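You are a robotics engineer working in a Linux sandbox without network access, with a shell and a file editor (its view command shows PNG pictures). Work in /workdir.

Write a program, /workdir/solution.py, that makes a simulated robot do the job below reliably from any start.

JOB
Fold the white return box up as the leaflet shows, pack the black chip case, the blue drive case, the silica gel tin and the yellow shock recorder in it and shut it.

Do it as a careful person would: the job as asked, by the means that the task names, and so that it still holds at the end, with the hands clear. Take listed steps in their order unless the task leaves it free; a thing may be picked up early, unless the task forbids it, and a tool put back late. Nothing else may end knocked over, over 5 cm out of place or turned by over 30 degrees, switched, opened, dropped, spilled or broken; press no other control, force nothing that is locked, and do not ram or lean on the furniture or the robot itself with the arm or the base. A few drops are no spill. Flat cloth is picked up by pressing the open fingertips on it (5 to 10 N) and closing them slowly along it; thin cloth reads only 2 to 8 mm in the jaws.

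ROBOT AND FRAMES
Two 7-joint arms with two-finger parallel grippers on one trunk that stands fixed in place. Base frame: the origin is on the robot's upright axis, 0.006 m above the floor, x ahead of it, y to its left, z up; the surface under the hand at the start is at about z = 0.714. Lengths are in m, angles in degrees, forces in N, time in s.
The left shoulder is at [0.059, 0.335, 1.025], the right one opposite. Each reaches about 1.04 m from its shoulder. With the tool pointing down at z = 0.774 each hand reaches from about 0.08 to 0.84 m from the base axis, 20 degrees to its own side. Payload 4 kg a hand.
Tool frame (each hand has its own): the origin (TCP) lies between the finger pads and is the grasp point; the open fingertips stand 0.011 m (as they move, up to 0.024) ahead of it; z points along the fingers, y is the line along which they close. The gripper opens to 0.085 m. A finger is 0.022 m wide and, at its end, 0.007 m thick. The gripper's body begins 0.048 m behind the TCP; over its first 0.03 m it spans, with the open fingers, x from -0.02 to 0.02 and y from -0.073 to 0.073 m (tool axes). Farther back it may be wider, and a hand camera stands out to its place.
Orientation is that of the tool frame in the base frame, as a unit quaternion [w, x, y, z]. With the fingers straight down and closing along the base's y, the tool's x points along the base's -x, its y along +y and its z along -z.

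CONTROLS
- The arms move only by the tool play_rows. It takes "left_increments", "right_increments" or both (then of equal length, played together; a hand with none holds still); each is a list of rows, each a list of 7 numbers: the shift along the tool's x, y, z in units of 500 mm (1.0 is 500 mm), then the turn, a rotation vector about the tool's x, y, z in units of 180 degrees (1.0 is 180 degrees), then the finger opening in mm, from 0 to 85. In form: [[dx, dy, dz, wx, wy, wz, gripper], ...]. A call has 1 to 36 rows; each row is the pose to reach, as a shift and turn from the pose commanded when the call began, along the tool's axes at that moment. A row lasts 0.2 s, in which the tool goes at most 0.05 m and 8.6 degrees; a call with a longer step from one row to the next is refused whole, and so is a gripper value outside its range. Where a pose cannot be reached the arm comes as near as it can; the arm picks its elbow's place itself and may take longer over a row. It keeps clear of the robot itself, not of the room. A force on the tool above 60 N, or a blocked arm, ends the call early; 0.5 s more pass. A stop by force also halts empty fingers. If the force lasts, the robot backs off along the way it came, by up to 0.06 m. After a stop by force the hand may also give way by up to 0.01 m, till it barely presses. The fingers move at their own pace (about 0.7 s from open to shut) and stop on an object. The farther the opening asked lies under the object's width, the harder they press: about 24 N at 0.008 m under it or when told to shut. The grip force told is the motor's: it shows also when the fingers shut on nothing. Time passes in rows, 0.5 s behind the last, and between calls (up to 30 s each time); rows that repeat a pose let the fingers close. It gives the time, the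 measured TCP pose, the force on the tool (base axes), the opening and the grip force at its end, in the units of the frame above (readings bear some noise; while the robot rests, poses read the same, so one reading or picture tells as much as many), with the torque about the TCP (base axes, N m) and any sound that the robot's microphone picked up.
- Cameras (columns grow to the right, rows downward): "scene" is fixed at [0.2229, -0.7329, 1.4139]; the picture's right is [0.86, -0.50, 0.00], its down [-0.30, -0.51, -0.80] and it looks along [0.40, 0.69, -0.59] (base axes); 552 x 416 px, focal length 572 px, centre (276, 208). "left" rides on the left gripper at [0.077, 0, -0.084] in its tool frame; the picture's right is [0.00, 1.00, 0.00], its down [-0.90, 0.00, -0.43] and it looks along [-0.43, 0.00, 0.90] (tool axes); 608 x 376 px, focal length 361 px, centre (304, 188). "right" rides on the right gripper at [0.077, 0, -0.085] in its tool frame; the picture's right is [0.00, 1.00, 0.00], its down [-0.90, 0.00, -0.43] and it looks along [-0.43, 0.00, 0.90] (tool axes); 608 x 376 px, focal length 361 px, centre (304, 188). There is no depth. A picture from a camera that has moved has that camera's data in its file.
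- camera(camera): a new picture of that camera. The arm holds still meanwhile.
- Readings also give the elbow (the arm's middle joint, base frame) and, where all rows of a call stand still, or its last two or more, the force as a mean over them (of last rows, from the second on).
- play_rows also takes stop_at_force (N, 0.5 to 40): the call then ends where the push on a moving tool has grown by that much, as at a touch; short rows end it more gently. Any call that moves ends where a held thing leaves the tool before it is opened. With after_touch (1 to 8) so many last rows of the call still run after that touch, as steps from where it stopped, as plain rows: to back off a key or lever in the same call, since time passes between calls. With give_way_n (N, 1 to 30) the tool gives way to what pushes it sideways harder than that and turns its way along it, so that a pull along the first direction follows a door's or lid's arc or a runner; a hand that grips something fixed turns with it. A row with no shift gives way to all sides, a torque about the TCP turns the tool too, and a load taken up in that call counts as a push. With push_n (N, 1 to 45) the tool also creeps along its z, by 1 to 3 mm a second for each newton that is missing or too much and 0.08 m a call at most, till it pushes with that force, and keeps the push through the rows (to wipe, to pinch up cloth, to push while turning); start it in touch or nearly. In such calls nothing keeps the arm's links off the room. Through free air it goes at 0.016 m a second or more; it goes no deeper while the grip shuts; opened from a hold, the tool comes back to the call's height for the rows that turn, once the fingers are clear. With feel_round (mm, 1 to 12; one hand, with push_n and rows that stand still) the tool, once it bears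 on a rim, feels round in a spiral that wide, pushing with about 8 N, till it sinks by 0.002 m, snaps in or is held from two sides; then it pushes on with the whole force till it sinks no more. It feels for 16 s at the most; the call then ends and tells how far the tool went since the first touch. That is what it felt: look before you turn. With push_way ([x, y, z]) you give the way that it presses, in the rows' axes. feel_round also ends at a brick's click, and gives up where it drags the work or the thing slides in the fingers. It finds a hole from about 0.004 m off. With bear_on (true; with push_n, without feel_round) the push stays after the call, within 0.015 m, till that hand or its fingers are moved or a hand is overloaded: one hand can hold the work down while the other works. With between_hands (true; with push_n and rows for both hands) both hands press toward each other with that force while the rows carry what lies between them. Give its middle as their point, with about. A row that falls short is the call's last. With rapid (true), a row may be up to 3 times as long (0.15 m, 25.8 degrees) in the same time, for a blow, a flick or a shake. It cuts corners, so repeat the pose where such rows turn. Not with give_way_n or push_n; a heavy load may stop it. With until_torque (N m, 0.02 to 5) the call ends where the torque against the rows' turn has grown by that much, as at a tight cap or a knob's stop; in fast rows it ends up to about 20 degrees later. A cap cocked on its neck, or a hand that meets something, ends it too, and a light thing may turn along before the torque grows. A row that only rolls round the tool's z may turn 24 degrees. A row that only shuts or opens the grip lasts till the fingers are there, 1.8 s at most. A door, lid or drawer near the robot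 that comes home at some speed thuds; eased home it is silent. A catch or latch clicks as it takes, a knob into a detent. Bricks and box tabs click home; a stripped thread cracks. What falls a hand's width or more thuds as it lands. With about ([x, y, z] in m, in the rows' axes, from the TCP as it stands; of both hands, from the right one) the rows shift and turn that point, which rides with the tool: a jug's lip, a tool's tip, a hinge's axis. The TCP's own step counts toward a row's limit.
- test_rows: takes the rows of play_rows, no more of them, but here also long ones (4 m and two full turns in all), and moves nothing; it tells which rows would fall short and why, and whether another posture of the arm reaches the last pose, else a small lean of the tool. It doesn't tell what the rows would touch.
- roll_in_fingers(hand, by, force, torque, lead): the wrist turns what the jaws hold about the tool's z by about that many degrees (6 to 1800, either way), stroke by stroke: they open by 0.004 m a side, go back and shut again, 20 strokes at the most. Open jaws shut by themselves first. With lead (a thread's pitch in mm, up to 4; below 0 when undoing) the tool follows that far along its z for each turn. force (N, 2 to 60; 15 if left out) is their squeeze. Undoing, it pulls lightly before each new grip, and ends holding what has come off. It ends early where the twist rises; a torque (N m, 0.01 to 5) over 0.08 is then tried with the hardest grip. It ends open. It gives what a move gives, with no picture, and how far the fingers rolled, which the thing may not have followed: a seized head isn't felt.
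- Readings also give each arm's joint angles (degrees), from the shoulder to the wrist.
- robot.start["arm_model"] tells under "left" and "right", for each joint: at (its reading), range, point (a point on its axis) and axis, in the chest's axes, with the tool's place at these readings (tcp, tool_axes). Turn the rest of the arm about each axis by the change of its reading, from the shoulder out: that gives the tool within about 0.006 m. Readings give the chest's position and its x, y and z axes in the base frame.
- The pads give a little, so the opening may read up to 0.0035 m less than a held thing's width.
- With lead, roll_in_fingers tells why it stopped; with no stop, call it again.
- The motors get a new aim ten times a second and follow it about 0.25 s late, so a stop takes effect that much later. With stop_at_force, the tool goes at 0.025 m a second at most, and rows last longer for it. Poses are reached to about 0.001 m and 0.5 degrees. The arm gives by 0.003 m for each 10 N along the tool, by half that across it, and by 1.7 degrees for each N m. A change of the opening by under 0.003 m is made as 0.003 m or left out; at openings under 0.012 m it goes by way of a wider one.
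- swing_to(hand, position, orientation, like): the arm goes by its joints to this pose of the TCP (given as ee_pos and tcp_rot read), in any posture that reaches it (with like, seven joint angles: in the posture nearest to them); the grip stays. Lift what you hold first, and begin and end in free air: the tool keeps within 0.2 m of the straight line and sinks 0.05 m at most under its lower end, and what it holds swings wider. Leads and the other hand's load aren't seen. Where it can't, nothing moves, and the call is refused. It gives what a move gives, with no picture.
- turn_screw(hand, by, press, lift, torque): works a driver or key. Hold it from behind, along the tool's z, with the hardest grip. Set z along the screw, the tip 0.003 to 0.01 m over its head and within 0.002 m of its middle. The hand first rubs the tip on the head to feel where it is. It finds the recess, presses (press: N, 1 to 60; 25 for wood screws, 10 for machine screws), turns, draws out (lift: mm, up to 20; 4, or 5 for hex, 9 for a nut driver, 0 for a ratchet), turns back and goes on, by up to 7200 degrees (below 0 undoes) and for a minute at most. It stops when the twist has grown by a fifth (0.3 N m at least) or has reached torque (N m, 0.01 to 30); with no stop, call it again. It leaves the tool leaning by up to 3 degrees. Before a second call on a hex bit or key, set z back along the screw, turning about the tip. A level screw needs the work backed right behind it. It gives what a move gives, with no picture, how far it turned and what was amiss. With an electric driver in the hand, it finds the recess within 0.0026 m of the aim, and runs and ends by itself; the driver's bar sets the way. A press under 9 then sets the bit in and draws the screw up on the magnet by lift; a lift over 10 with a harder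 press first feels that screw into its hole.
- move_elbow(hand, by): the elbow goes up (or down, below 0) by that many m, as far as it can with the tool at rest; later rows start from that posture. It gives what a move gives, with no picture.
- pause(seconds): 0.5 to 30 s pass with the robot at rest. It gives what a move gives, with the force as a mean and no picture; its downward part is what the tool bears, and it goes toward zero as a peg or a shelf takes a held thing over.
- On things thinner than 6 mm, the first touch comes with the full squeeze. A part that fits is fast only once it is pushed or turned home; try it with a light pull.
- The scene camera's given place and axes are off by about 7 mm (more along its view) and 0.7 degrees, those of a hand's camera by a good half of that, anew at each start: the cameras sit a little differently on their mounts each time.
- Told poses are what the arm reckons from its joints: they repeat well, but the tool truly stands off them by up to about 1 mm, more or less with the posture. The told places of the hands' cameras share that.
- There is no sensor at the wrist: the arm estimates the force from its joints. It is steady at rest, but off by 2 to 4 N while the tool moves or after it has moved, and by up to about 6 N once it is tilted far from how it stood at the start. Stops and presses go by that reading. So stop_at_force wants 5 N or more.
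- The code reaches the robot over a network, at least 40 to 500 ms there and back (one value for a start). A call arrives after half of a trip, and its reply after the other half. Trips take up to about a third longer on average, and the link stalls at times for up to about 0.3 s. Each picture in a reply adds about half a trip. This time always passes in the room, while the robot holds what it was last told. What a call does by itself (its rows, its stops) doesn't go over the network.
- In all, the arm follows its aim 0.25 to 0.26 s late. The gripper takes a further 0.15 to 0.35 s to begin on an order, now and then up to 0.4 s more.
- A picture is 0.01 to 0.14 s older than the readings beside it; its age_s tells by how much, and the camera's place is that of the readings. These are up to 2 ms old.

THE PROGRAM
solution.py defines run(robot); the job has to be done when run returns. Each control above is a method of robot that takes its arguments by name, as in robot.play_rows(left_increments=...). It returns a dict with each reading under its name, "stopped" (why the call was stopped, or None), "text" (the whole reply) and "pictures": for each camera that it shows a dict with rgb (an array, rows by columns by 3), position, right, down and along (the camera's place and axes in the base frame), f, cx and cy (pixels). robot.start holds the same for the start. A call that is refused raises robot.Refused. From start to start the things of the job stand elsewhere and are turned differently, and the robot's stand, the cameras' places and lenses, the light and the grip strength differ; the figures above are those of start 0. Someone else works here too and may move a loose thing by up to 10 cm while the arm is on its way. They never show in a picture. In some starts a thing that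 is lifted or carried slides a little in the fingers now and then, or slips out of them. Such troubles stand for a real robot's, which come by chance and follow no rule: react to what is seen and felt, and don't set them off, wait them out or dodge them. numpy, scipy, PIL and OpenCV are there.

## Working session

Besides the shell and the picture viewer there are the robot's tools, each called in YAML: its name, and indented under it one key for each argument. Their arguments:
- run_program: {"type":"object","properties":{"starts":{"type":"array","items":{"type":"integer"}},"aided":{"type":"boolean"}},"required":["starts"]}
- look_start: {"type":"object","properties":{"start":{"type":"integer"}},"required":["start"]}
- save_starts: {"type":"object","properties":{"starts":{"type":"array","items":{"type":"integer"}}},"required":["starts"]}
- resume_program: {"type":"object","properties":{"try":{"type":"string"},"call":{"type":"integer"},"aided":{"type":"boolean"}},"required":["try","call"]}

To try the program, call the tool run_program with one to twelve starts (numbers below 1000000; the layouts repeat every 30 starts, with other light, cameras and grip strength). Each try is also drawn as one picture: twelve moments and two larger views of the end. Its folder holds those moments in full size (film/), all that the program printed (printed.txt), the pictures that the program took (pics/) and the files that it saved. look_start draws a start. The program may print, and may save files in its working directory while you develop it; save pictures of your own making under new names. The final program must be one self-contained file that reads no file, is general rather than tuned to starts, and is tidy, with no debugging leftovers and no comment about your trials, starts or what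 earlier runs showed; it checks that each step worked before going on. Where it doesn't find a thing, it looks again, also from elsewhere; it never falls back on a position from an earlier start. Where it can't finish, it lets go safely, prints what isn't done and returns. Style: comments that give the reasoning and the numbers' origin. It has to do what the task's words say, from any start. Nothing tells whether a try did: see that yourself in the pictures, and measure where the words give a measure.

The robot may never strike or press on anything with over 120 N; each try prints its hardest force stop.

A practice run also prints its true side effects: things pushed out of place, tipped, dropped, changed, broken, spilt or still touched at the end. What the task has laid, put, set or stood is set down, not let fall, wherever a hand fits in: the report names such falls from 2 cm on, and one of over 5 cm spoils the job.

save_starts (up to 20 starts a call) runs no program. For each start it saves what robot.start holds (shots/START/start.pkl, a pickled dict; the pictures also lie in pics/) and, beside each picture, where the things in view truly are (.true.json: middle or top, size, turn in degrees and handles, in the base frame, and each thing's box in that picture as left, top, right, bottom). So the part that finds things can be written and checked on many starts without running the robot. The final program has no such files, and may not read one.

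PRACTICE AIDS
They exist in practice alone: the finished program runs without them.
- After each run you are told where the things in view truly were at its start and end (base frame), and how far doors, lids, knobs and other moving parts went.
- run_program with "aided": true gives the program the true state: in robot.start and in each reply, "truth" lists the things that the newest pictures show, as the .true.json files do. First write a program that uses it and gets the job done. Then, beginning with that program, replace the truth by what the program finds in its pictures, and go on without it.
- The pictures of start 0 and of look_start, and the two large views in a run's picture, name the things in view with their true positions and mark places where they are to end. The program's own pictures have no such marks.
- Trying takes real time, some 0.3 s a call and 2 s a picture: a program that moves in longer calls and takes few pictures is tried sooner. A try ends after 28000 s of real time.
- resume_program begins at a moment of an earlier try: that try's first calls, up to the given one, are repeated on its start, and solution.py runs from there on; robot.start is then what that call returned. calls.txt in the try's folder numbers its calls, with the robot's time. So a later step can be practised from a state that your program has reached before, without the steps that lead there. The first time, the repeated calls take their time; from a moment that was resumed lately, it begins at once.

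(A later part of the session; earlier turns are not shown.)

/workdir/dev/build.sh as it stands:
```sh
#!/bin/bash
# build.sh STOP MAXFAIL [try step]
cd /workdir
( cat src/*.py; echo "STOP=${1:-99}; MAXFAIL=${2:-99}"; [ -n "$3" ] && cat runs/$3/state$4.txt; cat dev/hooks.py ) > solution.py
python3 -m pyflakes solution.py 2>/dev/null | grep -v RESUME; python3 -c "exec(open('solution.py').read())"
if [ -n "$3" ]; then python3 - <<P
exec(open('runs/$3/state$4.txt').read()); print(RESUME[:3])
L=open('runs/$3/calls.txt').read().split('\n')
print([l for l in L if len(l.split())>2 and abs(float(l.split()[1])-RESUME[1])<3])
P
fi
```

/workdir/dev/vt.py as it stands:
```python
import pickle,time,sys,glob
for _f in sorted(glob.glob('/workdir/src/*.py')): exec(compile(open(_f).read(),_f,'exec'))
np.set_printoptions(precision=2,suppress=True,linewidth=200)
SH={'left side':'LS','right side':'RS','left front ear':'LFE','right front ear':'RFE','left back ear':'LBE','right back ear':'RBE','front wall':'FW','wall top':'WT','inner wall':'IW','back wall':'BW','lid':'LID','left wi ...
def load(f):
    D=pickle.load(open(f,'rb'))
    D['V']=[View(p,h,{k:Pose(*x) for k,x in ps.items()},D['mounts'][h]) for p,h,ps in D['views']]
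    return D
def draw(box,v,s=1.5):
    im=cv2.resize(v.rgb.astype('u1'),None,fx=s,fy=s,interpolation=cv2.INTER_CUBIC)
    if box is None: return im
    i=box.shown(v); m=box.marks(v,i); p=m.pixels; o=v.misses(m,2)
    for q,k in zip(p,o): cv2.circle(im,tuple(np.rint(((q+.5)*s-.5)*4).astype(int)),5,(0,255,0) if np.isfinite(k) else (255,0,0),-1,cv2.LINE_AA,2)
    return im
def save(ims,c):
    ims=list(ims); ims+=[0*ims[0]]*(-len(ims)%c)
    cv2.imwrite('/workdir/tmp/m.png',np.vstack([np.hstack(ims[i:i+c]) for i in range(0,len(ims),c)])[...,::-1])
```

```bash
cd /workdir; cat src/b_card.py
```

```text
# ------------------------------------------------------------------- the card
# Creases and outlines of the flat blank, measured in pictures of it.

CARD = 3.0
HALF_X, HALF_Y = 86.5, 101.5        # the floor's creases
WALL, BACK_WALL = 51.0, 52.0        # heights of the walls
EAR_X = 83.3                        # the ears' creases
WALL_TOP, INNER_WALL = 7.0, 48.5    # the front wall's top strip and inner leaf
LID, WING_Y, FLAP = 162.5, 97.0, 42.3
TAB_Y = (38, 74)                    # where the inner wall's tabs and their slots are
SLOT_X = (-81.8, -77.2)
FRONT_EDGE = HALF_X + WALL + WALL_TOP + INNER_WALL
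LID_X = HALF_X + BACK_WALL

Panel = namedtuple('Panel', 'parent crease outward outline')


def flat_points(points):
    return np.array([(x, y, 0) for x, y in points], float)


def rectangle(xs, ys):
    return flat_points([(xs[0], ys[0]), (xs[1], ys[0]), (xs[1], ys[1]), (xs[0], ys[1])])


def make_panels():
    def strip(parent, near, length, half_width, far_half_width):
        far = near + np.sign(near) * length
        return Panel(parent, near * X, np.sign(near) * X, flat_points(
            [(near, half_width), (far, far_half_width), (far, -far_half_width), (near, -half_width)]))

    panels = {
        'floor': Panel(None, None, None, rectangle((-HALF_X, HALF_X), (-HALF_Y, HALF_Y))),
        'front wall': strip('floor', -HALF_X, WALL, 103, 103),
        'wall top': strip('front wall', -HALF_X - WALL, WALL_TOP, 98.8, 98.8),
        'inner wall': strip('wall top', INNER_WALL - FRONT_EDGE, INNER_WALL, 98.8, 96),
        'back wall': strip('floor', HALF_X, BACK_WALL, HALF_Y, HALF_Y),
        'lid': strip('back wall', LID_X, LID, WING_Y, WING_Y),
        'flap': strip('lid', LID_X + LID, FLAP, 91.8, 80),
    }
    side = rectangle((-EAR_X, EAR_X), (HALF_Y, HALF_Y + WALL))
    ear = flat_points([(EAR_X, 104.7), (142.2, 104.7), (142.2, 140.6), (122, 150.6), (EAR_X, 150.6)])
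    wing = flat_points([(144.3, WING_Y), (147.8, 108), (165, 125), (191, 139.5), (277.4, 139.5),
                        (294.4, WING_Y)])
    for hand, k in SIDE.items():
        panels[hand + ' side'] = Panel('floor', k * HALF_Y * Y, k * Y, side * [1, k, 1])
        for end, j in ((' front ear', -1), (' back ear', 1)):
            panels[hand + end] = Panel(hand + ' side', j * EAR_X * X, j * X, ear * [j, k, 1])
        panels[hand + ' wing'] = Panel('lid', k * WING_Y * Y, k * Y, wing * [1, k, 1])
    return panels


PANELS = make_panels()
CREASES = list(PANELS)[1:]


def sides_of(outline):
    """Both ends and the outward normal of each side of a convex outline."""
    ends = np.roll(outline, -1, 0)
    normals = unit(np.cross(ends - outline, Z))
    normals *= np.sign(normals[0] @ (outline[0] - outline.mean(0)))
    return outline, ends, normals


def make_rim(name):
    """Points round a panel, and the crease that each lies on, if any.

    They come in threes: on the inner face, on the outer face and on the cut between them.
    A point is four vectors: its place, the ways along and across the edge, its face's normal.
    """
    creases = [n for n, p in PANELS.items() if p.parent and name in (n, p.parent)]
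    sides = list(zip(*sides_of(PANELS[name].outline)))
    if name == 'floor':
        sides += [(a, b, -out) for k in (1, -1)
                  for a, b, out in zip(*sides_of(rectangle(SLOT_X, TAB_Y) * [1, k, 1]))]
    rim, on_crease = [], []
    for a, b, out in sides:
        crease = next((n for n in creases if np.allclose(
            (np.array([a, b]) - PANELS[n].crease) @ PANELS[n].outward, 0)), '')
        count = int(np.linalg.norm(b - a) / 7.5)
        for k in range(count):
            point = a + (b - a) * (k + 0.5) / count
            if point[0] == -FRONT_EDGE and TAB_Y[0] < abs(point[1]) < TAB_Y[1]:
                point = point + CARD * out
            rim += [(point + CARD * Z, unit(b - a), out, Z), (point, unit(b - a), out, -Z),
                    (point + CARD / 2 * Z, unit(b - a), Z, out)]
            on_crease += [crease] * 3
    return np.array(rim), np.array(on_crease)


RIMS = {name: make_rim(name) for name in PANELS}


class Box(dict):
    """Where the box stands (x, y, z, yaw) and how far each crease is folded."""

    @classmethod
    def flat(cls, **place):
        return cls(place, **dict.fromkeys(CREASES, 0.0))

    def but(self, changes):
        return Box({**self, **changes})

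    @property
    def R(self):
        return turn(Z, self['yaw'])

    @property
    def origin(self):
        return vec(self['x'], self['y'], self['z'])

    @property
    def place(self):
        return vec(self['x'], self['y'], self['yaw'])

    def to_base(self, point):
        return self.origin + np.asarray(point, float) @ self.R.T

    def to_box(self, point):
        return (point - self.origin) @ self.R

    def pose(self, point, R, grip=0, aside=0):
        """The hand with its fingertips' middle, or the spot `aside` of it along y, at point."""
        R = self.R @ R
        return Pose(self.to_base(point) - R @ vec(0, aside, tip_ahead(grip)), R, grip)

    def frames(self):
        """For each panel, the turn and shift from the flat blank to the base frame."""
        frames = {'floor': (self.R, self.origin)}
        for name, panel in list(PANELS.items())[1:]:
            R, shift = frames[panel.parent]
            fold = turn(np.cross(panel.outward, Z), self[name])
            pivot = panel.crease + CARD / 2 * Z
            frames[name] = R @ fold, shift + R @ (pivot - fold @ pivot)
        return frames

    def rim(self):
        """The rims of all panels in the base frame."""
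        return np.concatenate([RIMS[name][0] @ R.T + np.outer([1, 0, 0, 0], shift)
                               for name, (R, shift) in self.frames().items()])

    def gap(self, poses):
        """The least distance between a hand at any of the poses and the card's raised rims."""
        rim = self.rim()[RIM_CUT, 0]
        rim = rim[rim[:, 2] > self['z'] + 2 * CARD]
        return min((cdist(rim, balls) - radii).min(initial=100)
                   for balls, radii in (hand_balls(pose, with_body=True) for pose in poses))

    def hides(self, eye, points):
        """Which points lie behind some panel, as seen from eye."""
        hidden = np.zeros(len(points), bool)
        for name, (R, shift) in self.frames().items():
            start, ray = (points - shift) @ R, unit(eye - points) @ R
            way = (CARD / 2 - start[:, 2]) / np.where(ray[:, 2] == 0, 1e-9, ray[:, 2])
            corners, _, normals = sides_of(PANELS[name].outline)
            outside = (start + way[:, None] * ray) @ normals.T - (corners * normals).sum(1)
            hidden |= (way > 0) & (outside.max(1) < CARD / 2)
        return hidden

    def shown(self, view, panels=PANELS):
        """The rim points that the view should show.

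        A cut shows as a brown band where it faces the camera.  A face shows as
        a step from white to darker only where it is lit, which is from above.
        """
        rim = self.rim()
        facing = (unit(view.eye - rim[:, 0]) * rim[:, 3]).sum(1)
        sharp = np.isin(RIM_CREASE, [name for name in CREASES if self[name] > 60]) & RIM_OUTER
        clear = np.where(RIM_CUT, facing > 0.55, (facing > 0.15) & (rim[:, 3, 2] > 0.5))
        index = np.flatnonzero(((RIM_CREASE == '') | sharp) & clear & np.isin(RIM_PANEL, list(panels)))
        return index[view.sees(rim[index, 0]) & ~self.hides(view.eye, rim[index, 0] + 2 * rim[index, 3])]

    def marks(self, view, index):
        """How these rim points lie in the picture."""
        return view.marks(*self.rim()[index, :3].swapaxes(0, 1), RIM_CUT[index])


RIM_PANEL = np.concatenate([[name] * len(rim) for name, (rim, _) in RIMS.items()])
RIM_CREASE = np.concatenate([creases for _, creases in RIMS.values()])
RIM_INNER, RIM_OUTER, RIM_CUT = (np.arange(len(RIM_PANEL)) % 3 == k for k in range(3))


# ------------------------------------------------------------------- pictures

Marks = namedtuple('Marks', 'pixels normals cut')


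class View:
    """A hand camera's picture.

    `mount` is how the camera sits off its told place (shift and turn along its
    own axes); all views of one hand share that array.
    """

    def __init__(self, picture, hand, poses, mount):
        self.hand, self.mount = hand, mount
        self.rgb = np.asarray(picture['rgb'], np.float32)
        self.grey = cv2.GaussianBlur(self.rgb.mean(2), (0, 0), 0.7) + 5
        white = self.rgb[self.grey >= np.percentile(self.grey, 80)].mean(0)
        warmth = cv2.GaussianBlur(self.rgb[..., 0] / white[0] - self.rgb[..., 2] / white[2], (0, 0), 1)
        self.brown = ndimage.white_tophat(np.maximum(warmth, -0.06), 13)
        cast = self.rgb[self.rgb.min(2) > 0.7 * self.rgb.max(2)].mean(0)
        self.rgb = self.rgb * cast.mean() / cast
        self.told_eye = 1000 * np.array(picture['position'])
        self.told_axes = np.column_stack([picture[k] for k in ('right', 'down', 'along')])
        self.focal = picture['f']
        self.centre = vec(picture['cx'], picture['cy']) - 0.5
        self.size = vec(*self.grey.shape[::-1])
        balls = [hand_balls(poses[h], with_body=h != hand) for h in HANDS]
        self.balls, self.radii = (np.concatenate(part) for part in zip(*balls))
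        self.fields = {}

    @property
    def eye(self):
        return self.told_eye + self.told_axes @ self.mount[:3]

    @property
    def axes(self):
        return self.told_axes @ cv2.Rodrigues(np.radians(self.mount[3:]))[0]

    def project(self, points):
        local = (points - self.eye) @ self.axes
        return self.centre + self.focal * local[..., :2] / np.maximum(local[..., 2:], 1)

    def sees(self, points):
        """Which points are in the picture and not behind a hand."""
        pixels = self.project(points)
        to_balls = self.balls - self.eye
        grazing = np.sqrt(np.maximum((to_balls ** 2).sum(1) - self.radii ** 2, 0))
        rays = points - self.eye
        behind = np.linalg.norm(rays, axis=-1, keepdims=True) > grazing - self.radii
        covered = ((unit(rays) @ to_balls.T > grazing) & behind).any(-1)
        return ((pixels > 3) & (pixels < self.size - 4)).all(-1) & ~covered

    def from_above(self, points):
        """The colours at a grid of points, and which of the points are seen."""
        pixels = self.project(points).astype(np.float32)
        return cv2.remap(self.rgb, pixels, None, cv2.INTER_LINEAR), self.sees(points)

    def marks(self, points, along, across, cut):
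        """Pixels of edge points, and the edges' outward normals in the picture."""
        pixels = self.project(points)
        normals = unit(self.project(points + along) - pixels)[..., ::-1] * [1, -1]
        outward = ((self.project(points + across) - pixels) * normals).sum(-1, keepdims=True)
        return Marks(pixels, normals * np.sign(outward), cut)

    def match(self, marks, blur):
        """From 0 to 1, how clearly the picture has a step or a brown band at the marks."""
        def at(field, pixels):
            pixels = np.clip(np.rint(pixels), 0, self.size - 1).astype(int)
            return field[pixels[..., 1], pixels[..., 0]]

        if blur not in self.fields:
            slope = np.dstack(np.gradient(cv2.GaussianBlur(np.log(self.grey), (0, 0), blur))[::-1])
            self.fields[blur] = (-slope / np.hypot(np.linalg.norm(slope, axis=2, keepdims=True), 0.06 / blur),
                                 cv2.GaussianBlur(np.clip(self.brown / 0.08 - 0.2, 0, 1), (0, 0), blur) * blur)
        darkening, band = self.fields[blur]
        pixels, normals, cut = marks
        beside = sum(at(band, pixels + k * (2 * blur + 3) * normals) for k in (1, -1)) / 2
        return np.where(cut, np.clip(at(band, pixels) - beside, 0, 1),
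                        excess((at(darkening, pixels) * normals).sum(-1)) ** 3)

    def misses(self, marks, reach):
        """How far along each mark's normal the nearest clear step or band lies; nan for none."""
        def profile(image):
            return sum(ndimage.map_coordinates(image, (lines + k * along).T[::-1], order=1, mode='nearest').T
                       for k in (-3, -1, 1, 3)) / 4

        pixels, normals, cut = marks
        offsets = np.arange(-reach - 1.5, reach + 2, 0.5)
        lines = pixels[:, None] + offsets[:, None] * normals[:, None]
        along = normals[:, None, ::-1] * [1, -1]
        grey = profile(self.grey)
        strength = np.where(cut[:, None], 1.7 * profile(self.brown)[:, 2:-2],
                            (grey[:, :-4] - grey[:, 4:]) / grey.max(1, keepdims=True))
        before, peak, after = strength[:, :-2], strength[:, 1:-1], strength[:, 2:]
        offsets = offsets[3:-3]
        merit = peak * ((peak >= before) & (peak > after) & (peak > 0.06))
        best = np.arange(len(pixels)), (merit / (1 + (offsets / reach) ** 2)).argmax(1)
        between = (after[best] - before[best]) / np.maximum(
            2 * peak[best] - before[best] - after[best], 1e-9)
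        return np.where(merit[best] > 0, offsets[best[1]] + between / 4, np.nan)


def search_place(box, views, places, blur, panels=PANELS, index=None):
    """The box at the one of the places (x, y, yaw) that the views bear out best.

    It goes by the rim points in `index`, or else by what is shown of the panels at its present place.
    """
    score = np.zeros(len(places))
    for view in views:
        shown = box.shown(view, panels) if index is None else index
        rim = box.but({'x': 0, 'y': 0, 'yaw': 0}).rim()[shown]
        for first in range(0, len(places), 500):
            some = places[first:first + 500]
            ways = (placed(rim[:, k], some * [0, 0, 1]) for k in (1, 2))
            marks = view.marks(placed(rim[:, 0], some), *ways, RIM_CUT[shown])
            inside = ((marks.pixels > 0) & (marks.pixels < view.size)).all(-1)
            score[first:first + 500] += ((view.match(marks, blur) - 0.2) * inside).sum(1)
    return box.but(dict(zip(('x', 'y', 'yaw'), places[score.argmax()])))


def carried_by(name, but=()):
    """The panel and those that hang on it, as far as the creases in `but`."""
    return [name] + [further for child, panel in PANELS.items() if panel.parent == name and child not in but
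                     for further in carried_by(child, but)]


def search_angles(box, views, ranges, panels):
    """The box with these creases at the angles at which the views bear the panels out best.

    Only the last crease needs fine steps, since it makes up for those before it.
    """
    def score(trial):
        return (sum((view.match(trial.marks(view, trial.shown(view, panels)), 1.2) - 0.15).sum() for view in views)
                - 0.01 * sum(abs(trial[name] - box[name]) for name in ranges))

    *earlier, last = ranges.values()
    angles = grid(*(steps(*span, 5) for span in earlier), steps(*last, 2))
    return max((box.but(dict(zip(ranges, row))) for row in angles), key=score)


def fit(box, views, spreads, reaches=(5, 3, 2, 2), mounts=()):
    """Least-squares fit of the box's rim to the steps seen near it.

    `spreads` names the free values and how far each may be off.  The cameras'
    `mounts`, if given, are fitted along with them, in place.
    """
    names = list(spreads)
    expected = np.concatenate([[box[name] for name in names]] + [0 * m for m in mounts])
    spread = np.concatenate([list(spreads.values())] + [[3, 3, 7, 0.4, 0.4, 0.4] for _ in mounts])
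    values = np.concatenate([expected[:len(names)], *mounts])

    def adopt(values):
        for mount, part in zip(mounts, values[len(names):].reshape(-1, 6)):
            mount[:] = part
        return box.but(dict(zip(names, values)))

    for reach in reaches:
        now, found = adopt(values), []
        for view in views:
            index = now.shown(view)
            pixels, normals, _ = marks = now.marks(view, index)
            off = view.misses(marks, reach)
            good = np.isfinite(off)
            found.append((view, index[good], (pixels + off[:, None] * normals)[good], normals[good]))

        def errors(values):
            points = adopt(values).rim()[:, 0]
            return np.concatenate([((view.project(points[index]) - seen) * normals).sum(1)
                                   for view, index, seen, normals in found])

        error = errors(values)
        slopes = np.column_stack([(errors(values + nudge) - error) / 0.01
                                  for nudge in 0.01 * np.eye(len(values))])
        change = 0 * values
        for _ in range(4):
            weights = 1 / (1 + ((error + slopes @ change) / (0.35 * reach)) ** 2)
            change = np.linalg.solve(slopes.T * weights @ slopes + np.diag(spread ** -2.0),
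                                     (expected - values) / spread ** 2 - slopes.T * weights @ error)
        values = values + change
    return adopt(values)


def support(box, views):
    """The share of the card's free edges that the views show where the model has them.

    Creases don't count: they vanish where both their faces are lit alike.
    """
    shown = [box.shown(view) for view in views]
    misses = np.concatenate([view.misses(box.marks(view, index[RIM_CREASE[index] == '']), 2)
                             for view, index in zip(views, shown)])
    return np.isfinite(misses).sum() / (len(misses) + 2)
```

```bash
cd /workdir; cat dev/hooks.py; cat dev/ed.py; cat dev/dry.py; cat dev/t9.py; ls shots | tr '\n' ' '
```

```text
# ======== development hooks
import pickle, base64, zlib, traceback, time, os
np.set_printoptions(precision=1, suppress=True, linewidth=200)
SH={'left side':'LS','right side':'RS','left front ear':'LFE','right front ear':'RFE','left back ear':'LBE','right back ear':'RBE','front wall':'FW','wall top':'WT','inner wall':'IW','back wall':'BW','lid':'LID','left wing':'LW','right wing':'RW','flap':'FL'}
TRUE={}; SEEN={}; NOW={'t':0,'n':0,'pic':0}; B=[None]; THINGS={}
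def log(*a):
    with open('log.txt','a') as f: print(*a,file=f)
def v(a,n=0): return '['+' '.join(f'{x:.{n}f}' for x in a)+']'
def eat(r):
    NOW['t']=r.get('t',NOW['t']); fresh=set()
    for t in r.get('truth',[]):
        n=t['name'].replace('white return box','').replace('lid wing','wing').replace('lid flap','flap').strip()
        if n in SH: TRUE[n]=t['now']; fresh.add(n)
        elif n=='': TRUE.update(x=t['centre'][0]*1e3,y=t['centre'][1]*1e3,z=(t['centre'][2]+sum(t['foot_top_z']))/3*1e3-1.5,yaw=wrap(t['yaw']+90),tilt=t['tilt'])
        else: THINGS[n]=t
    NOW['fresh']=fresh
    if 'left_joint angles' in r: NOW['j']={h:r[h+'_joint angles'] for h in HANDS}
def changes():
    o=''
    for n,x in TRUE.items():
        if n!='z' and abs(x-SEEN.get(n,0))>1.5: o+=f"{SH.get(n,n)}={x:.0f} "; SEEN[n]=x
    return o
class Proxy:
    def __init__(s,r): s.r=r; s.start=r.start; s.Refused=r.Refused; eat(r.start)
    def __getattr__(s,name):
        def call(**kw):
            r=getattr(s.r,name)(**kw); NOW['n']+=1
            if name=='test_rows':
                if 'short' in r['text']: log('    test',r['text'].replace(' hand would fall short','').replace(' at its end (1 is at the shoulder)','')[:100],v(NOW['j'][list(kw)[0][:-11]]))
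                return r
            eat(r); o=f"  {NOW['t']:.0f}s "
            if name=='camera':
                NOW['pic']+=1; o+=f"pic{NOW['pic']} {kw['camera']} "
            elif B[0].box:
                b=B[0].box
                for h in HANDS:
                    if h+'_increments' in kw or r.get('stopped'):
                        p=Pose(1000*np.array(r[h+'_ee_pos']),Rotation.from_quat(np.roll(r[h+'_tcp_rot'],-1)).as_matrix(),1000*r[h+'_gripper_width'])
                        o+=f"{h[0]}{v(b.to_box(tip_of(p)))} F{v(r[h+'_wrist_force']@b.R)} g{p.grip:.{int(p.grip<12)}f} L{v(-57.3*np.arcsin((p.R[:,2]@b.R)[:2]))}c{heading(p.R[:,0]@b.R):.0f} "
                        J=r[h+'_joint angles']; E=1000*r[h+'_elbow'][2]
                        open('joints.txt','a').write(f"{NOW['t']} {NOW.get('k')} {h} {E:.0f} {stretch(h,p):.0f} {v(J)} {v(p.tcp)} {v(p.R[:,2],2)} {v(p.R[:,0],2)}\n")
                        if E<1000 or abs(J[6])>158 or 'out of reach' in r['text']: o+=f"E{E:.0f} J{v(J)} "
            ex=[l[:220] for l in r['text'].split('\n') if name!='camera' and not l.startswith(('t:','left_','right_','chest','left joints','right joints','stops so far'))]
            log(o+changes(),*ex)
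            return r
        return call
_locate=Bench.locate
def locate(s,views,*groups):
    before=s.box; t0=time.process_time(); ok=_locate(s,views,*groups); unsure={n:x for g in groups for n,x in g.items()}
    if TRUE:
        log('  LOOK',ok,'sup %.2f'%support(s.box,views),'err',v([s.box[k]-TRUE[k] for k in('x','y','z','yaw')],1),*[f"{SH[n]} {s.box[n]:.0f}/{TRUE[n]:.0f}"+'!'*int(abs(s.box[n]-TRUE[n])>4) for n in NOW['fresh'] if n in unsure or abs(s.box[n]-TRUE[n])>4],'%.1fs'%(time.process_time()-t0))
    else: log('  LOOK',ok,'sup %.2f'%support(s.box,views),v(s.box.place),*[f"{SH[n]} {s.box[n]:.0f}" for n in unsure])
    pickle.dump(dict(views=[x.raw for x in views],before=dict(before),after=dict(s.box),true=dict(TRUE),unsure=unsure,things=THINGS,mounts=s.mounts),open(f"look{NOW['pic']:03d}.pkl",'wb'))
    return ok
Bench.locate=locate
_vinit=View.__init__
def vinit(s,picture,hand,poses,mount):
    _vinit(s,picture,hand,poses,mount); s.raw=(picture,hand,{h:tuple(p) for h,p in poses.items()})
View.__init__=vinit
_note=Bench.note_parts
def note(s,views,*a):
    seen=_note(s,views,*a)
    log('  PARTS',*[f"{n[:5]} {x.score:.2f}{v(s.box.to_box(x.at)[:2])}"+(f"e{np.linalg.norm(x.at[:2]-1e3*np.array(THINGS[n]['centre'][:2])):.0f}" if n in THINGS else '') for n,x in seen.items()])
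    pickle.dump(dict(views=[x.raw for x in views],after=dict(s.box),true=dict(TRUE),things=THINGS,mounts=s.mounts),open(f"parts{NOW['pic']:03d}.pkl",'wb'))
    return seen
Bench.note_parts=note
def plain(o):
    if isinstance(o,(Pose,Sighting)): return ('@',type(o).__name__,[plain(x) for x in o])
    if isinstance(o,Box): return ('@','Box',dict(o))
    if isinstance(o,(Bench,Arms,Table)): return ('#',type(o).__name__,{k:plain(x) for k,x in vars(o).items() if k!='robot'})
    if isinstance(o,dict): return {k:plain(x) for k,x in o.items()}
    if isinstance(o,np.ndarray): return ('A',str(o.dtype),(o.round() if o.size>1000 else o).tolist())
    if isinstance(o,np.generic): return o.item()
    return o
def rich(o):
    if isinstance(o,dict): return {k:rich(x) for k,x in o.items()}
    if isinstance(o,tuple) and o and isinstance(o[0],str):
        if o[0]=='A': return np.array(o[2],o[1])
        if o[0]=='@': return Box(o[2]) if o[1]=='Box' else globals()[o[1]](*map(rich,o[2]))
        if o[0]=='#':
            x=object.__new__(globals()[o[1]]); vars(x).update(rich(o[2])); return x
    return o
_attempt=attempt
def attempt(bench,step,*d):
    k=[i for i,s in enumerate(STEPS) if tuple(s[1:])==(step,*d)]
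    if k:
        k=NOW['k']=k[0]
        if not os.path.exists(f'state{k}.txt'): open(f'state{k}.txt','w').write('RESUME='+repr((k,NOW['t'],NOW['n'],base64.b64encode(zlib.compress(pickle.dumps(plain(bench))))))+'\n')
        if k>=STOP: raise SystemExit
        log(f"== {k} {STEPS[k][0]} t={NOW['t']}")
    def wrapped(*a):
        try: step(*a)
        except (Failed,bench.robot.Refused) as e:
            log('FAILED',step.__name__,*d,e); NOW['fails']=NOW.get('fails',0)+1
            if NOW['fails']>MAXFAIL: raise SystemExit
            raise
    return _attempt(bench,wrapped,*d)
def run(robot):
    robot=Proxy(robot); k=0
    if robot.start.get('t',1)>0:
        k,NOW['t'],NOW['n'],blob=RESUME; b=rich(pickle.loads(zlib.decompress(base64.b64decode(blob)))); b.robot=b.arms.robot=robot
        if globals().get('FRESH'): b.arms=Arms(robot); b.holder=None
        b.arms.take({**robot.start,'text':''})
        for n,x in vars(Bench(robot)).items(): vars(b).setdefault(n,x)
    else: b=Bench(robot)
    B[0]=b
    try: work(b,STEPS[k:]); log('END',NOW['t'])
    except SystemExit: log('STOP',NOW['t'])
    except Exception: log('CRASH',traceback.format_exc())
    if not os.path.exists(f'state{len(STEPS)}.txt'): open(f'state{len(STEPS)}.txt','w').write('RESUME='+repr((len(STEPS),NOW['t'],NOW['n'],base64.b64encode(zlib.compress(pickle.dumps(plain(b))))))+'\n')
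_move=Arms.move
def move(s,paths,*a,**k):
    if os.environ.get('X') or (globals().get('SPLIT')==NOW.get('k') and len(paths)==1 and a and a[0]==12 and len(list(paths.values())[0])>12):
        (h,p),=paths.items()
        for q in p: _move(s,{h:[q]},*a,**k)
    else: _move(s,paths,*a,**k)
Arms.move=move
def sub(f,*pairs):
    p='/workdir/'+(f if '/' in f else 'src/'+f)+'.py'; s=open(p).read()
    for a,b in zip(pairs[::2],pairs[1::2]):
        if isinstance(a,tuple):
            i=s.find(a[0]); j=s.find(a[1],i+1) if a[1] else len(s)
            if i<0 or j<0: print('MISSING',f,a); continue
            s=s[:i]+b+s[j:]
        elif s.count(a)!=1: print('COUNT',f,s.count(a),repr(a[:80]))
        else: s=s.replace(a,b)
    open(p,'w').write(s)
import sys,os
os.chdir('/workdir'); exec(open('solution.py').read()); exec(open(f'runs/{sys.argv[1]}/state{sys.argv[2]}.txt').read()); os.chdir('tmp')
b=rich(pickle.loads(zlib.decompress(base64.b64decode(RESUME[3]))))
class Mock:
    Refused=KeyError
    def __init__(s): s.p=dict(b.arms.aim); s.t=0
    def reply(s):
        r=dict(stopped=None,text='heard: click')
        for h,p in s.p.items():
            r.update({h+'_ee_pos':p.tcp/1e3,h+'_tcp_rot':np.roll(Rotation.from_matrix(p.R).as_quat(),1),h+'_gripper_width':(p.grip+7.9)/1e3,h+'_wrist_force':[0,0,2*max(0,b.box['z']+3-tip_of(p)[2])],h+'_joint angles':[0]*7,h+'_elbow':[0,0,1.3]})
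        return r
    def play_rows(s,**kw):
        for h in HANDS:
            if h+'_increments' in kw:
                rows=np.array(kw[h+'_increments']); r=rows[-1]; p=s.p[h]; assert 0<=rows[:,6].min() and rows[:,6].max()<=85
                s.p[h]=Pose(p.tcp+p.R@r[:3]*500,p.R@Rotation.from_rotvec(r[3:6]*np.pi).as_matrix(),r[6])
        s.t+=len(rows)*.2+.7
        return s.reply()
    def test_rows(s,**kw): return dict(text='')
    def pause(s,seconds): s.t+=seconds; return s.reply()
    def swing_to(s,hand,position,orientation,like):
        s.p[hand]=Pose(1e3*np.array(position),Rotation.from_quat(np.roll(orientation,-1)).as_matrix(),s.p[hand].grip); return s.reply()
m=b.robot=b.arms.robot=Mock(); b.arms.clicks=0; b.arms.take(m.reply())
for k,x in vars(Bench(type('R',(),dict(start=m.reply())))).items(): vars(b).setdefault(k,x)
Arms.bear=lambda *a:None; Bench.picture=lambda s,h:None; Bench.locate=lambda s,*a:True; Bench.note_parts=lambda s,*a:s.parts; Bench.expect=lambda *a:None
def find_part(part,views,mid,half):
    n=[n for n in PARTS if PARTS[n] is part][0]; return Sighting(1,mid,b.parts[n].yaw if np.linalg.norm(mid-b.parts[n].at)<9 else b.box['yaw']+90)
_pp=plan_packing
def plan_packing(bench,name):
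    k,w=_pp(bench,name); x=w[0]; print('   ',v(bench.parts[name].at),k,x.hand,'cost %.0f g%.0f lean %.0f'%(x.cost,x.pick.grip,np.degrees(np.arccos(-x.pick.R[2,2]))),v([heading(p.R[:,0]) for p in x[2:4]])); return k,w
for name,f,*a in STEPS[int(sys.argv[2]):]:
    t0=time.time(); m.t=0
    try: f(b,*a)
    except Failed as e: print('FAILED',e,[x.lineno for x in traceback.extract_tb(e.__traceback__)])
    print(name,'cpu %.1f sim %.0f'%(time.time()-t0,m.t),v(b.box.place))
exec(open('/workdir/dev/vt.py').read())
ims=[]
for f in sys.argv[1:]:
    D=load(sorted(glob.glob('runs/'+f+'/parts*.pkl'))[0]); b=Box(D['after'])
    T=Table(b,D['V'],[Sighting(1,1e3*np.array(t['centre']),0) for n,t in D['things'].items() if n in PARTS])
    (nl,dl),(nn,dn)=T.edges
    g=grid(np.arange(900,-60,-3.),np.arange(-60,1000,3.))
    pts=(np.outer(dn-g[:,0],nn)+np.outer(dl-g[:,1],nl)+b['z']*Z).reshape(320,-1,3)
    im=np.zeros(pts.shape,np.float32)
    for v in D['V'][::-1]:
        rgb,seen=v.from_above(pts); im[seen]=rgb[seen]
    m=T.clearance(pts)==0; im[m&~ndimage.binary_erosion(m)]=(255,0,0)
    im=np.clip(im,0,255).astype(np.uint8).copy()
    for x in (0,600,700,800): cv2.line(im,(0,(900-x)//3),(15,(900-x)//3),(0,255,0))
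    cv2.putText(im,f[9:],(25,20),0,0.7,(255,255,0),2); ims.append(im)
    print(f,round(heading(-nn)),round(dn-b.to_base((343,0,0))@nn))
save(ims,4)
0 1 10 11 12 13 14 15 16 17 18 19 2 20 21 22 23 24 25 26 27 28 29 3 4 5 6 7 8 9 
```

```bash
cd /workdir; for s in $(seq 0 29); do echo -n "$(ls -d runs/*_start$s/state2.txt 2>/dev/null | tail -1 | cut -d/ -f2) "; done; dev/build.sh 2 3
```

```text
057_start0 065_start1 055_start2 065_start3 065_start4 065_start5 065_start6 055_start7 065_start8 055_start9 065_start10 066_start11 053_start12 066_start13 066_start14 066_start15 066_start16 066_start17 066_start18 066_start19 066_start20 066_start21   053_start24      
```

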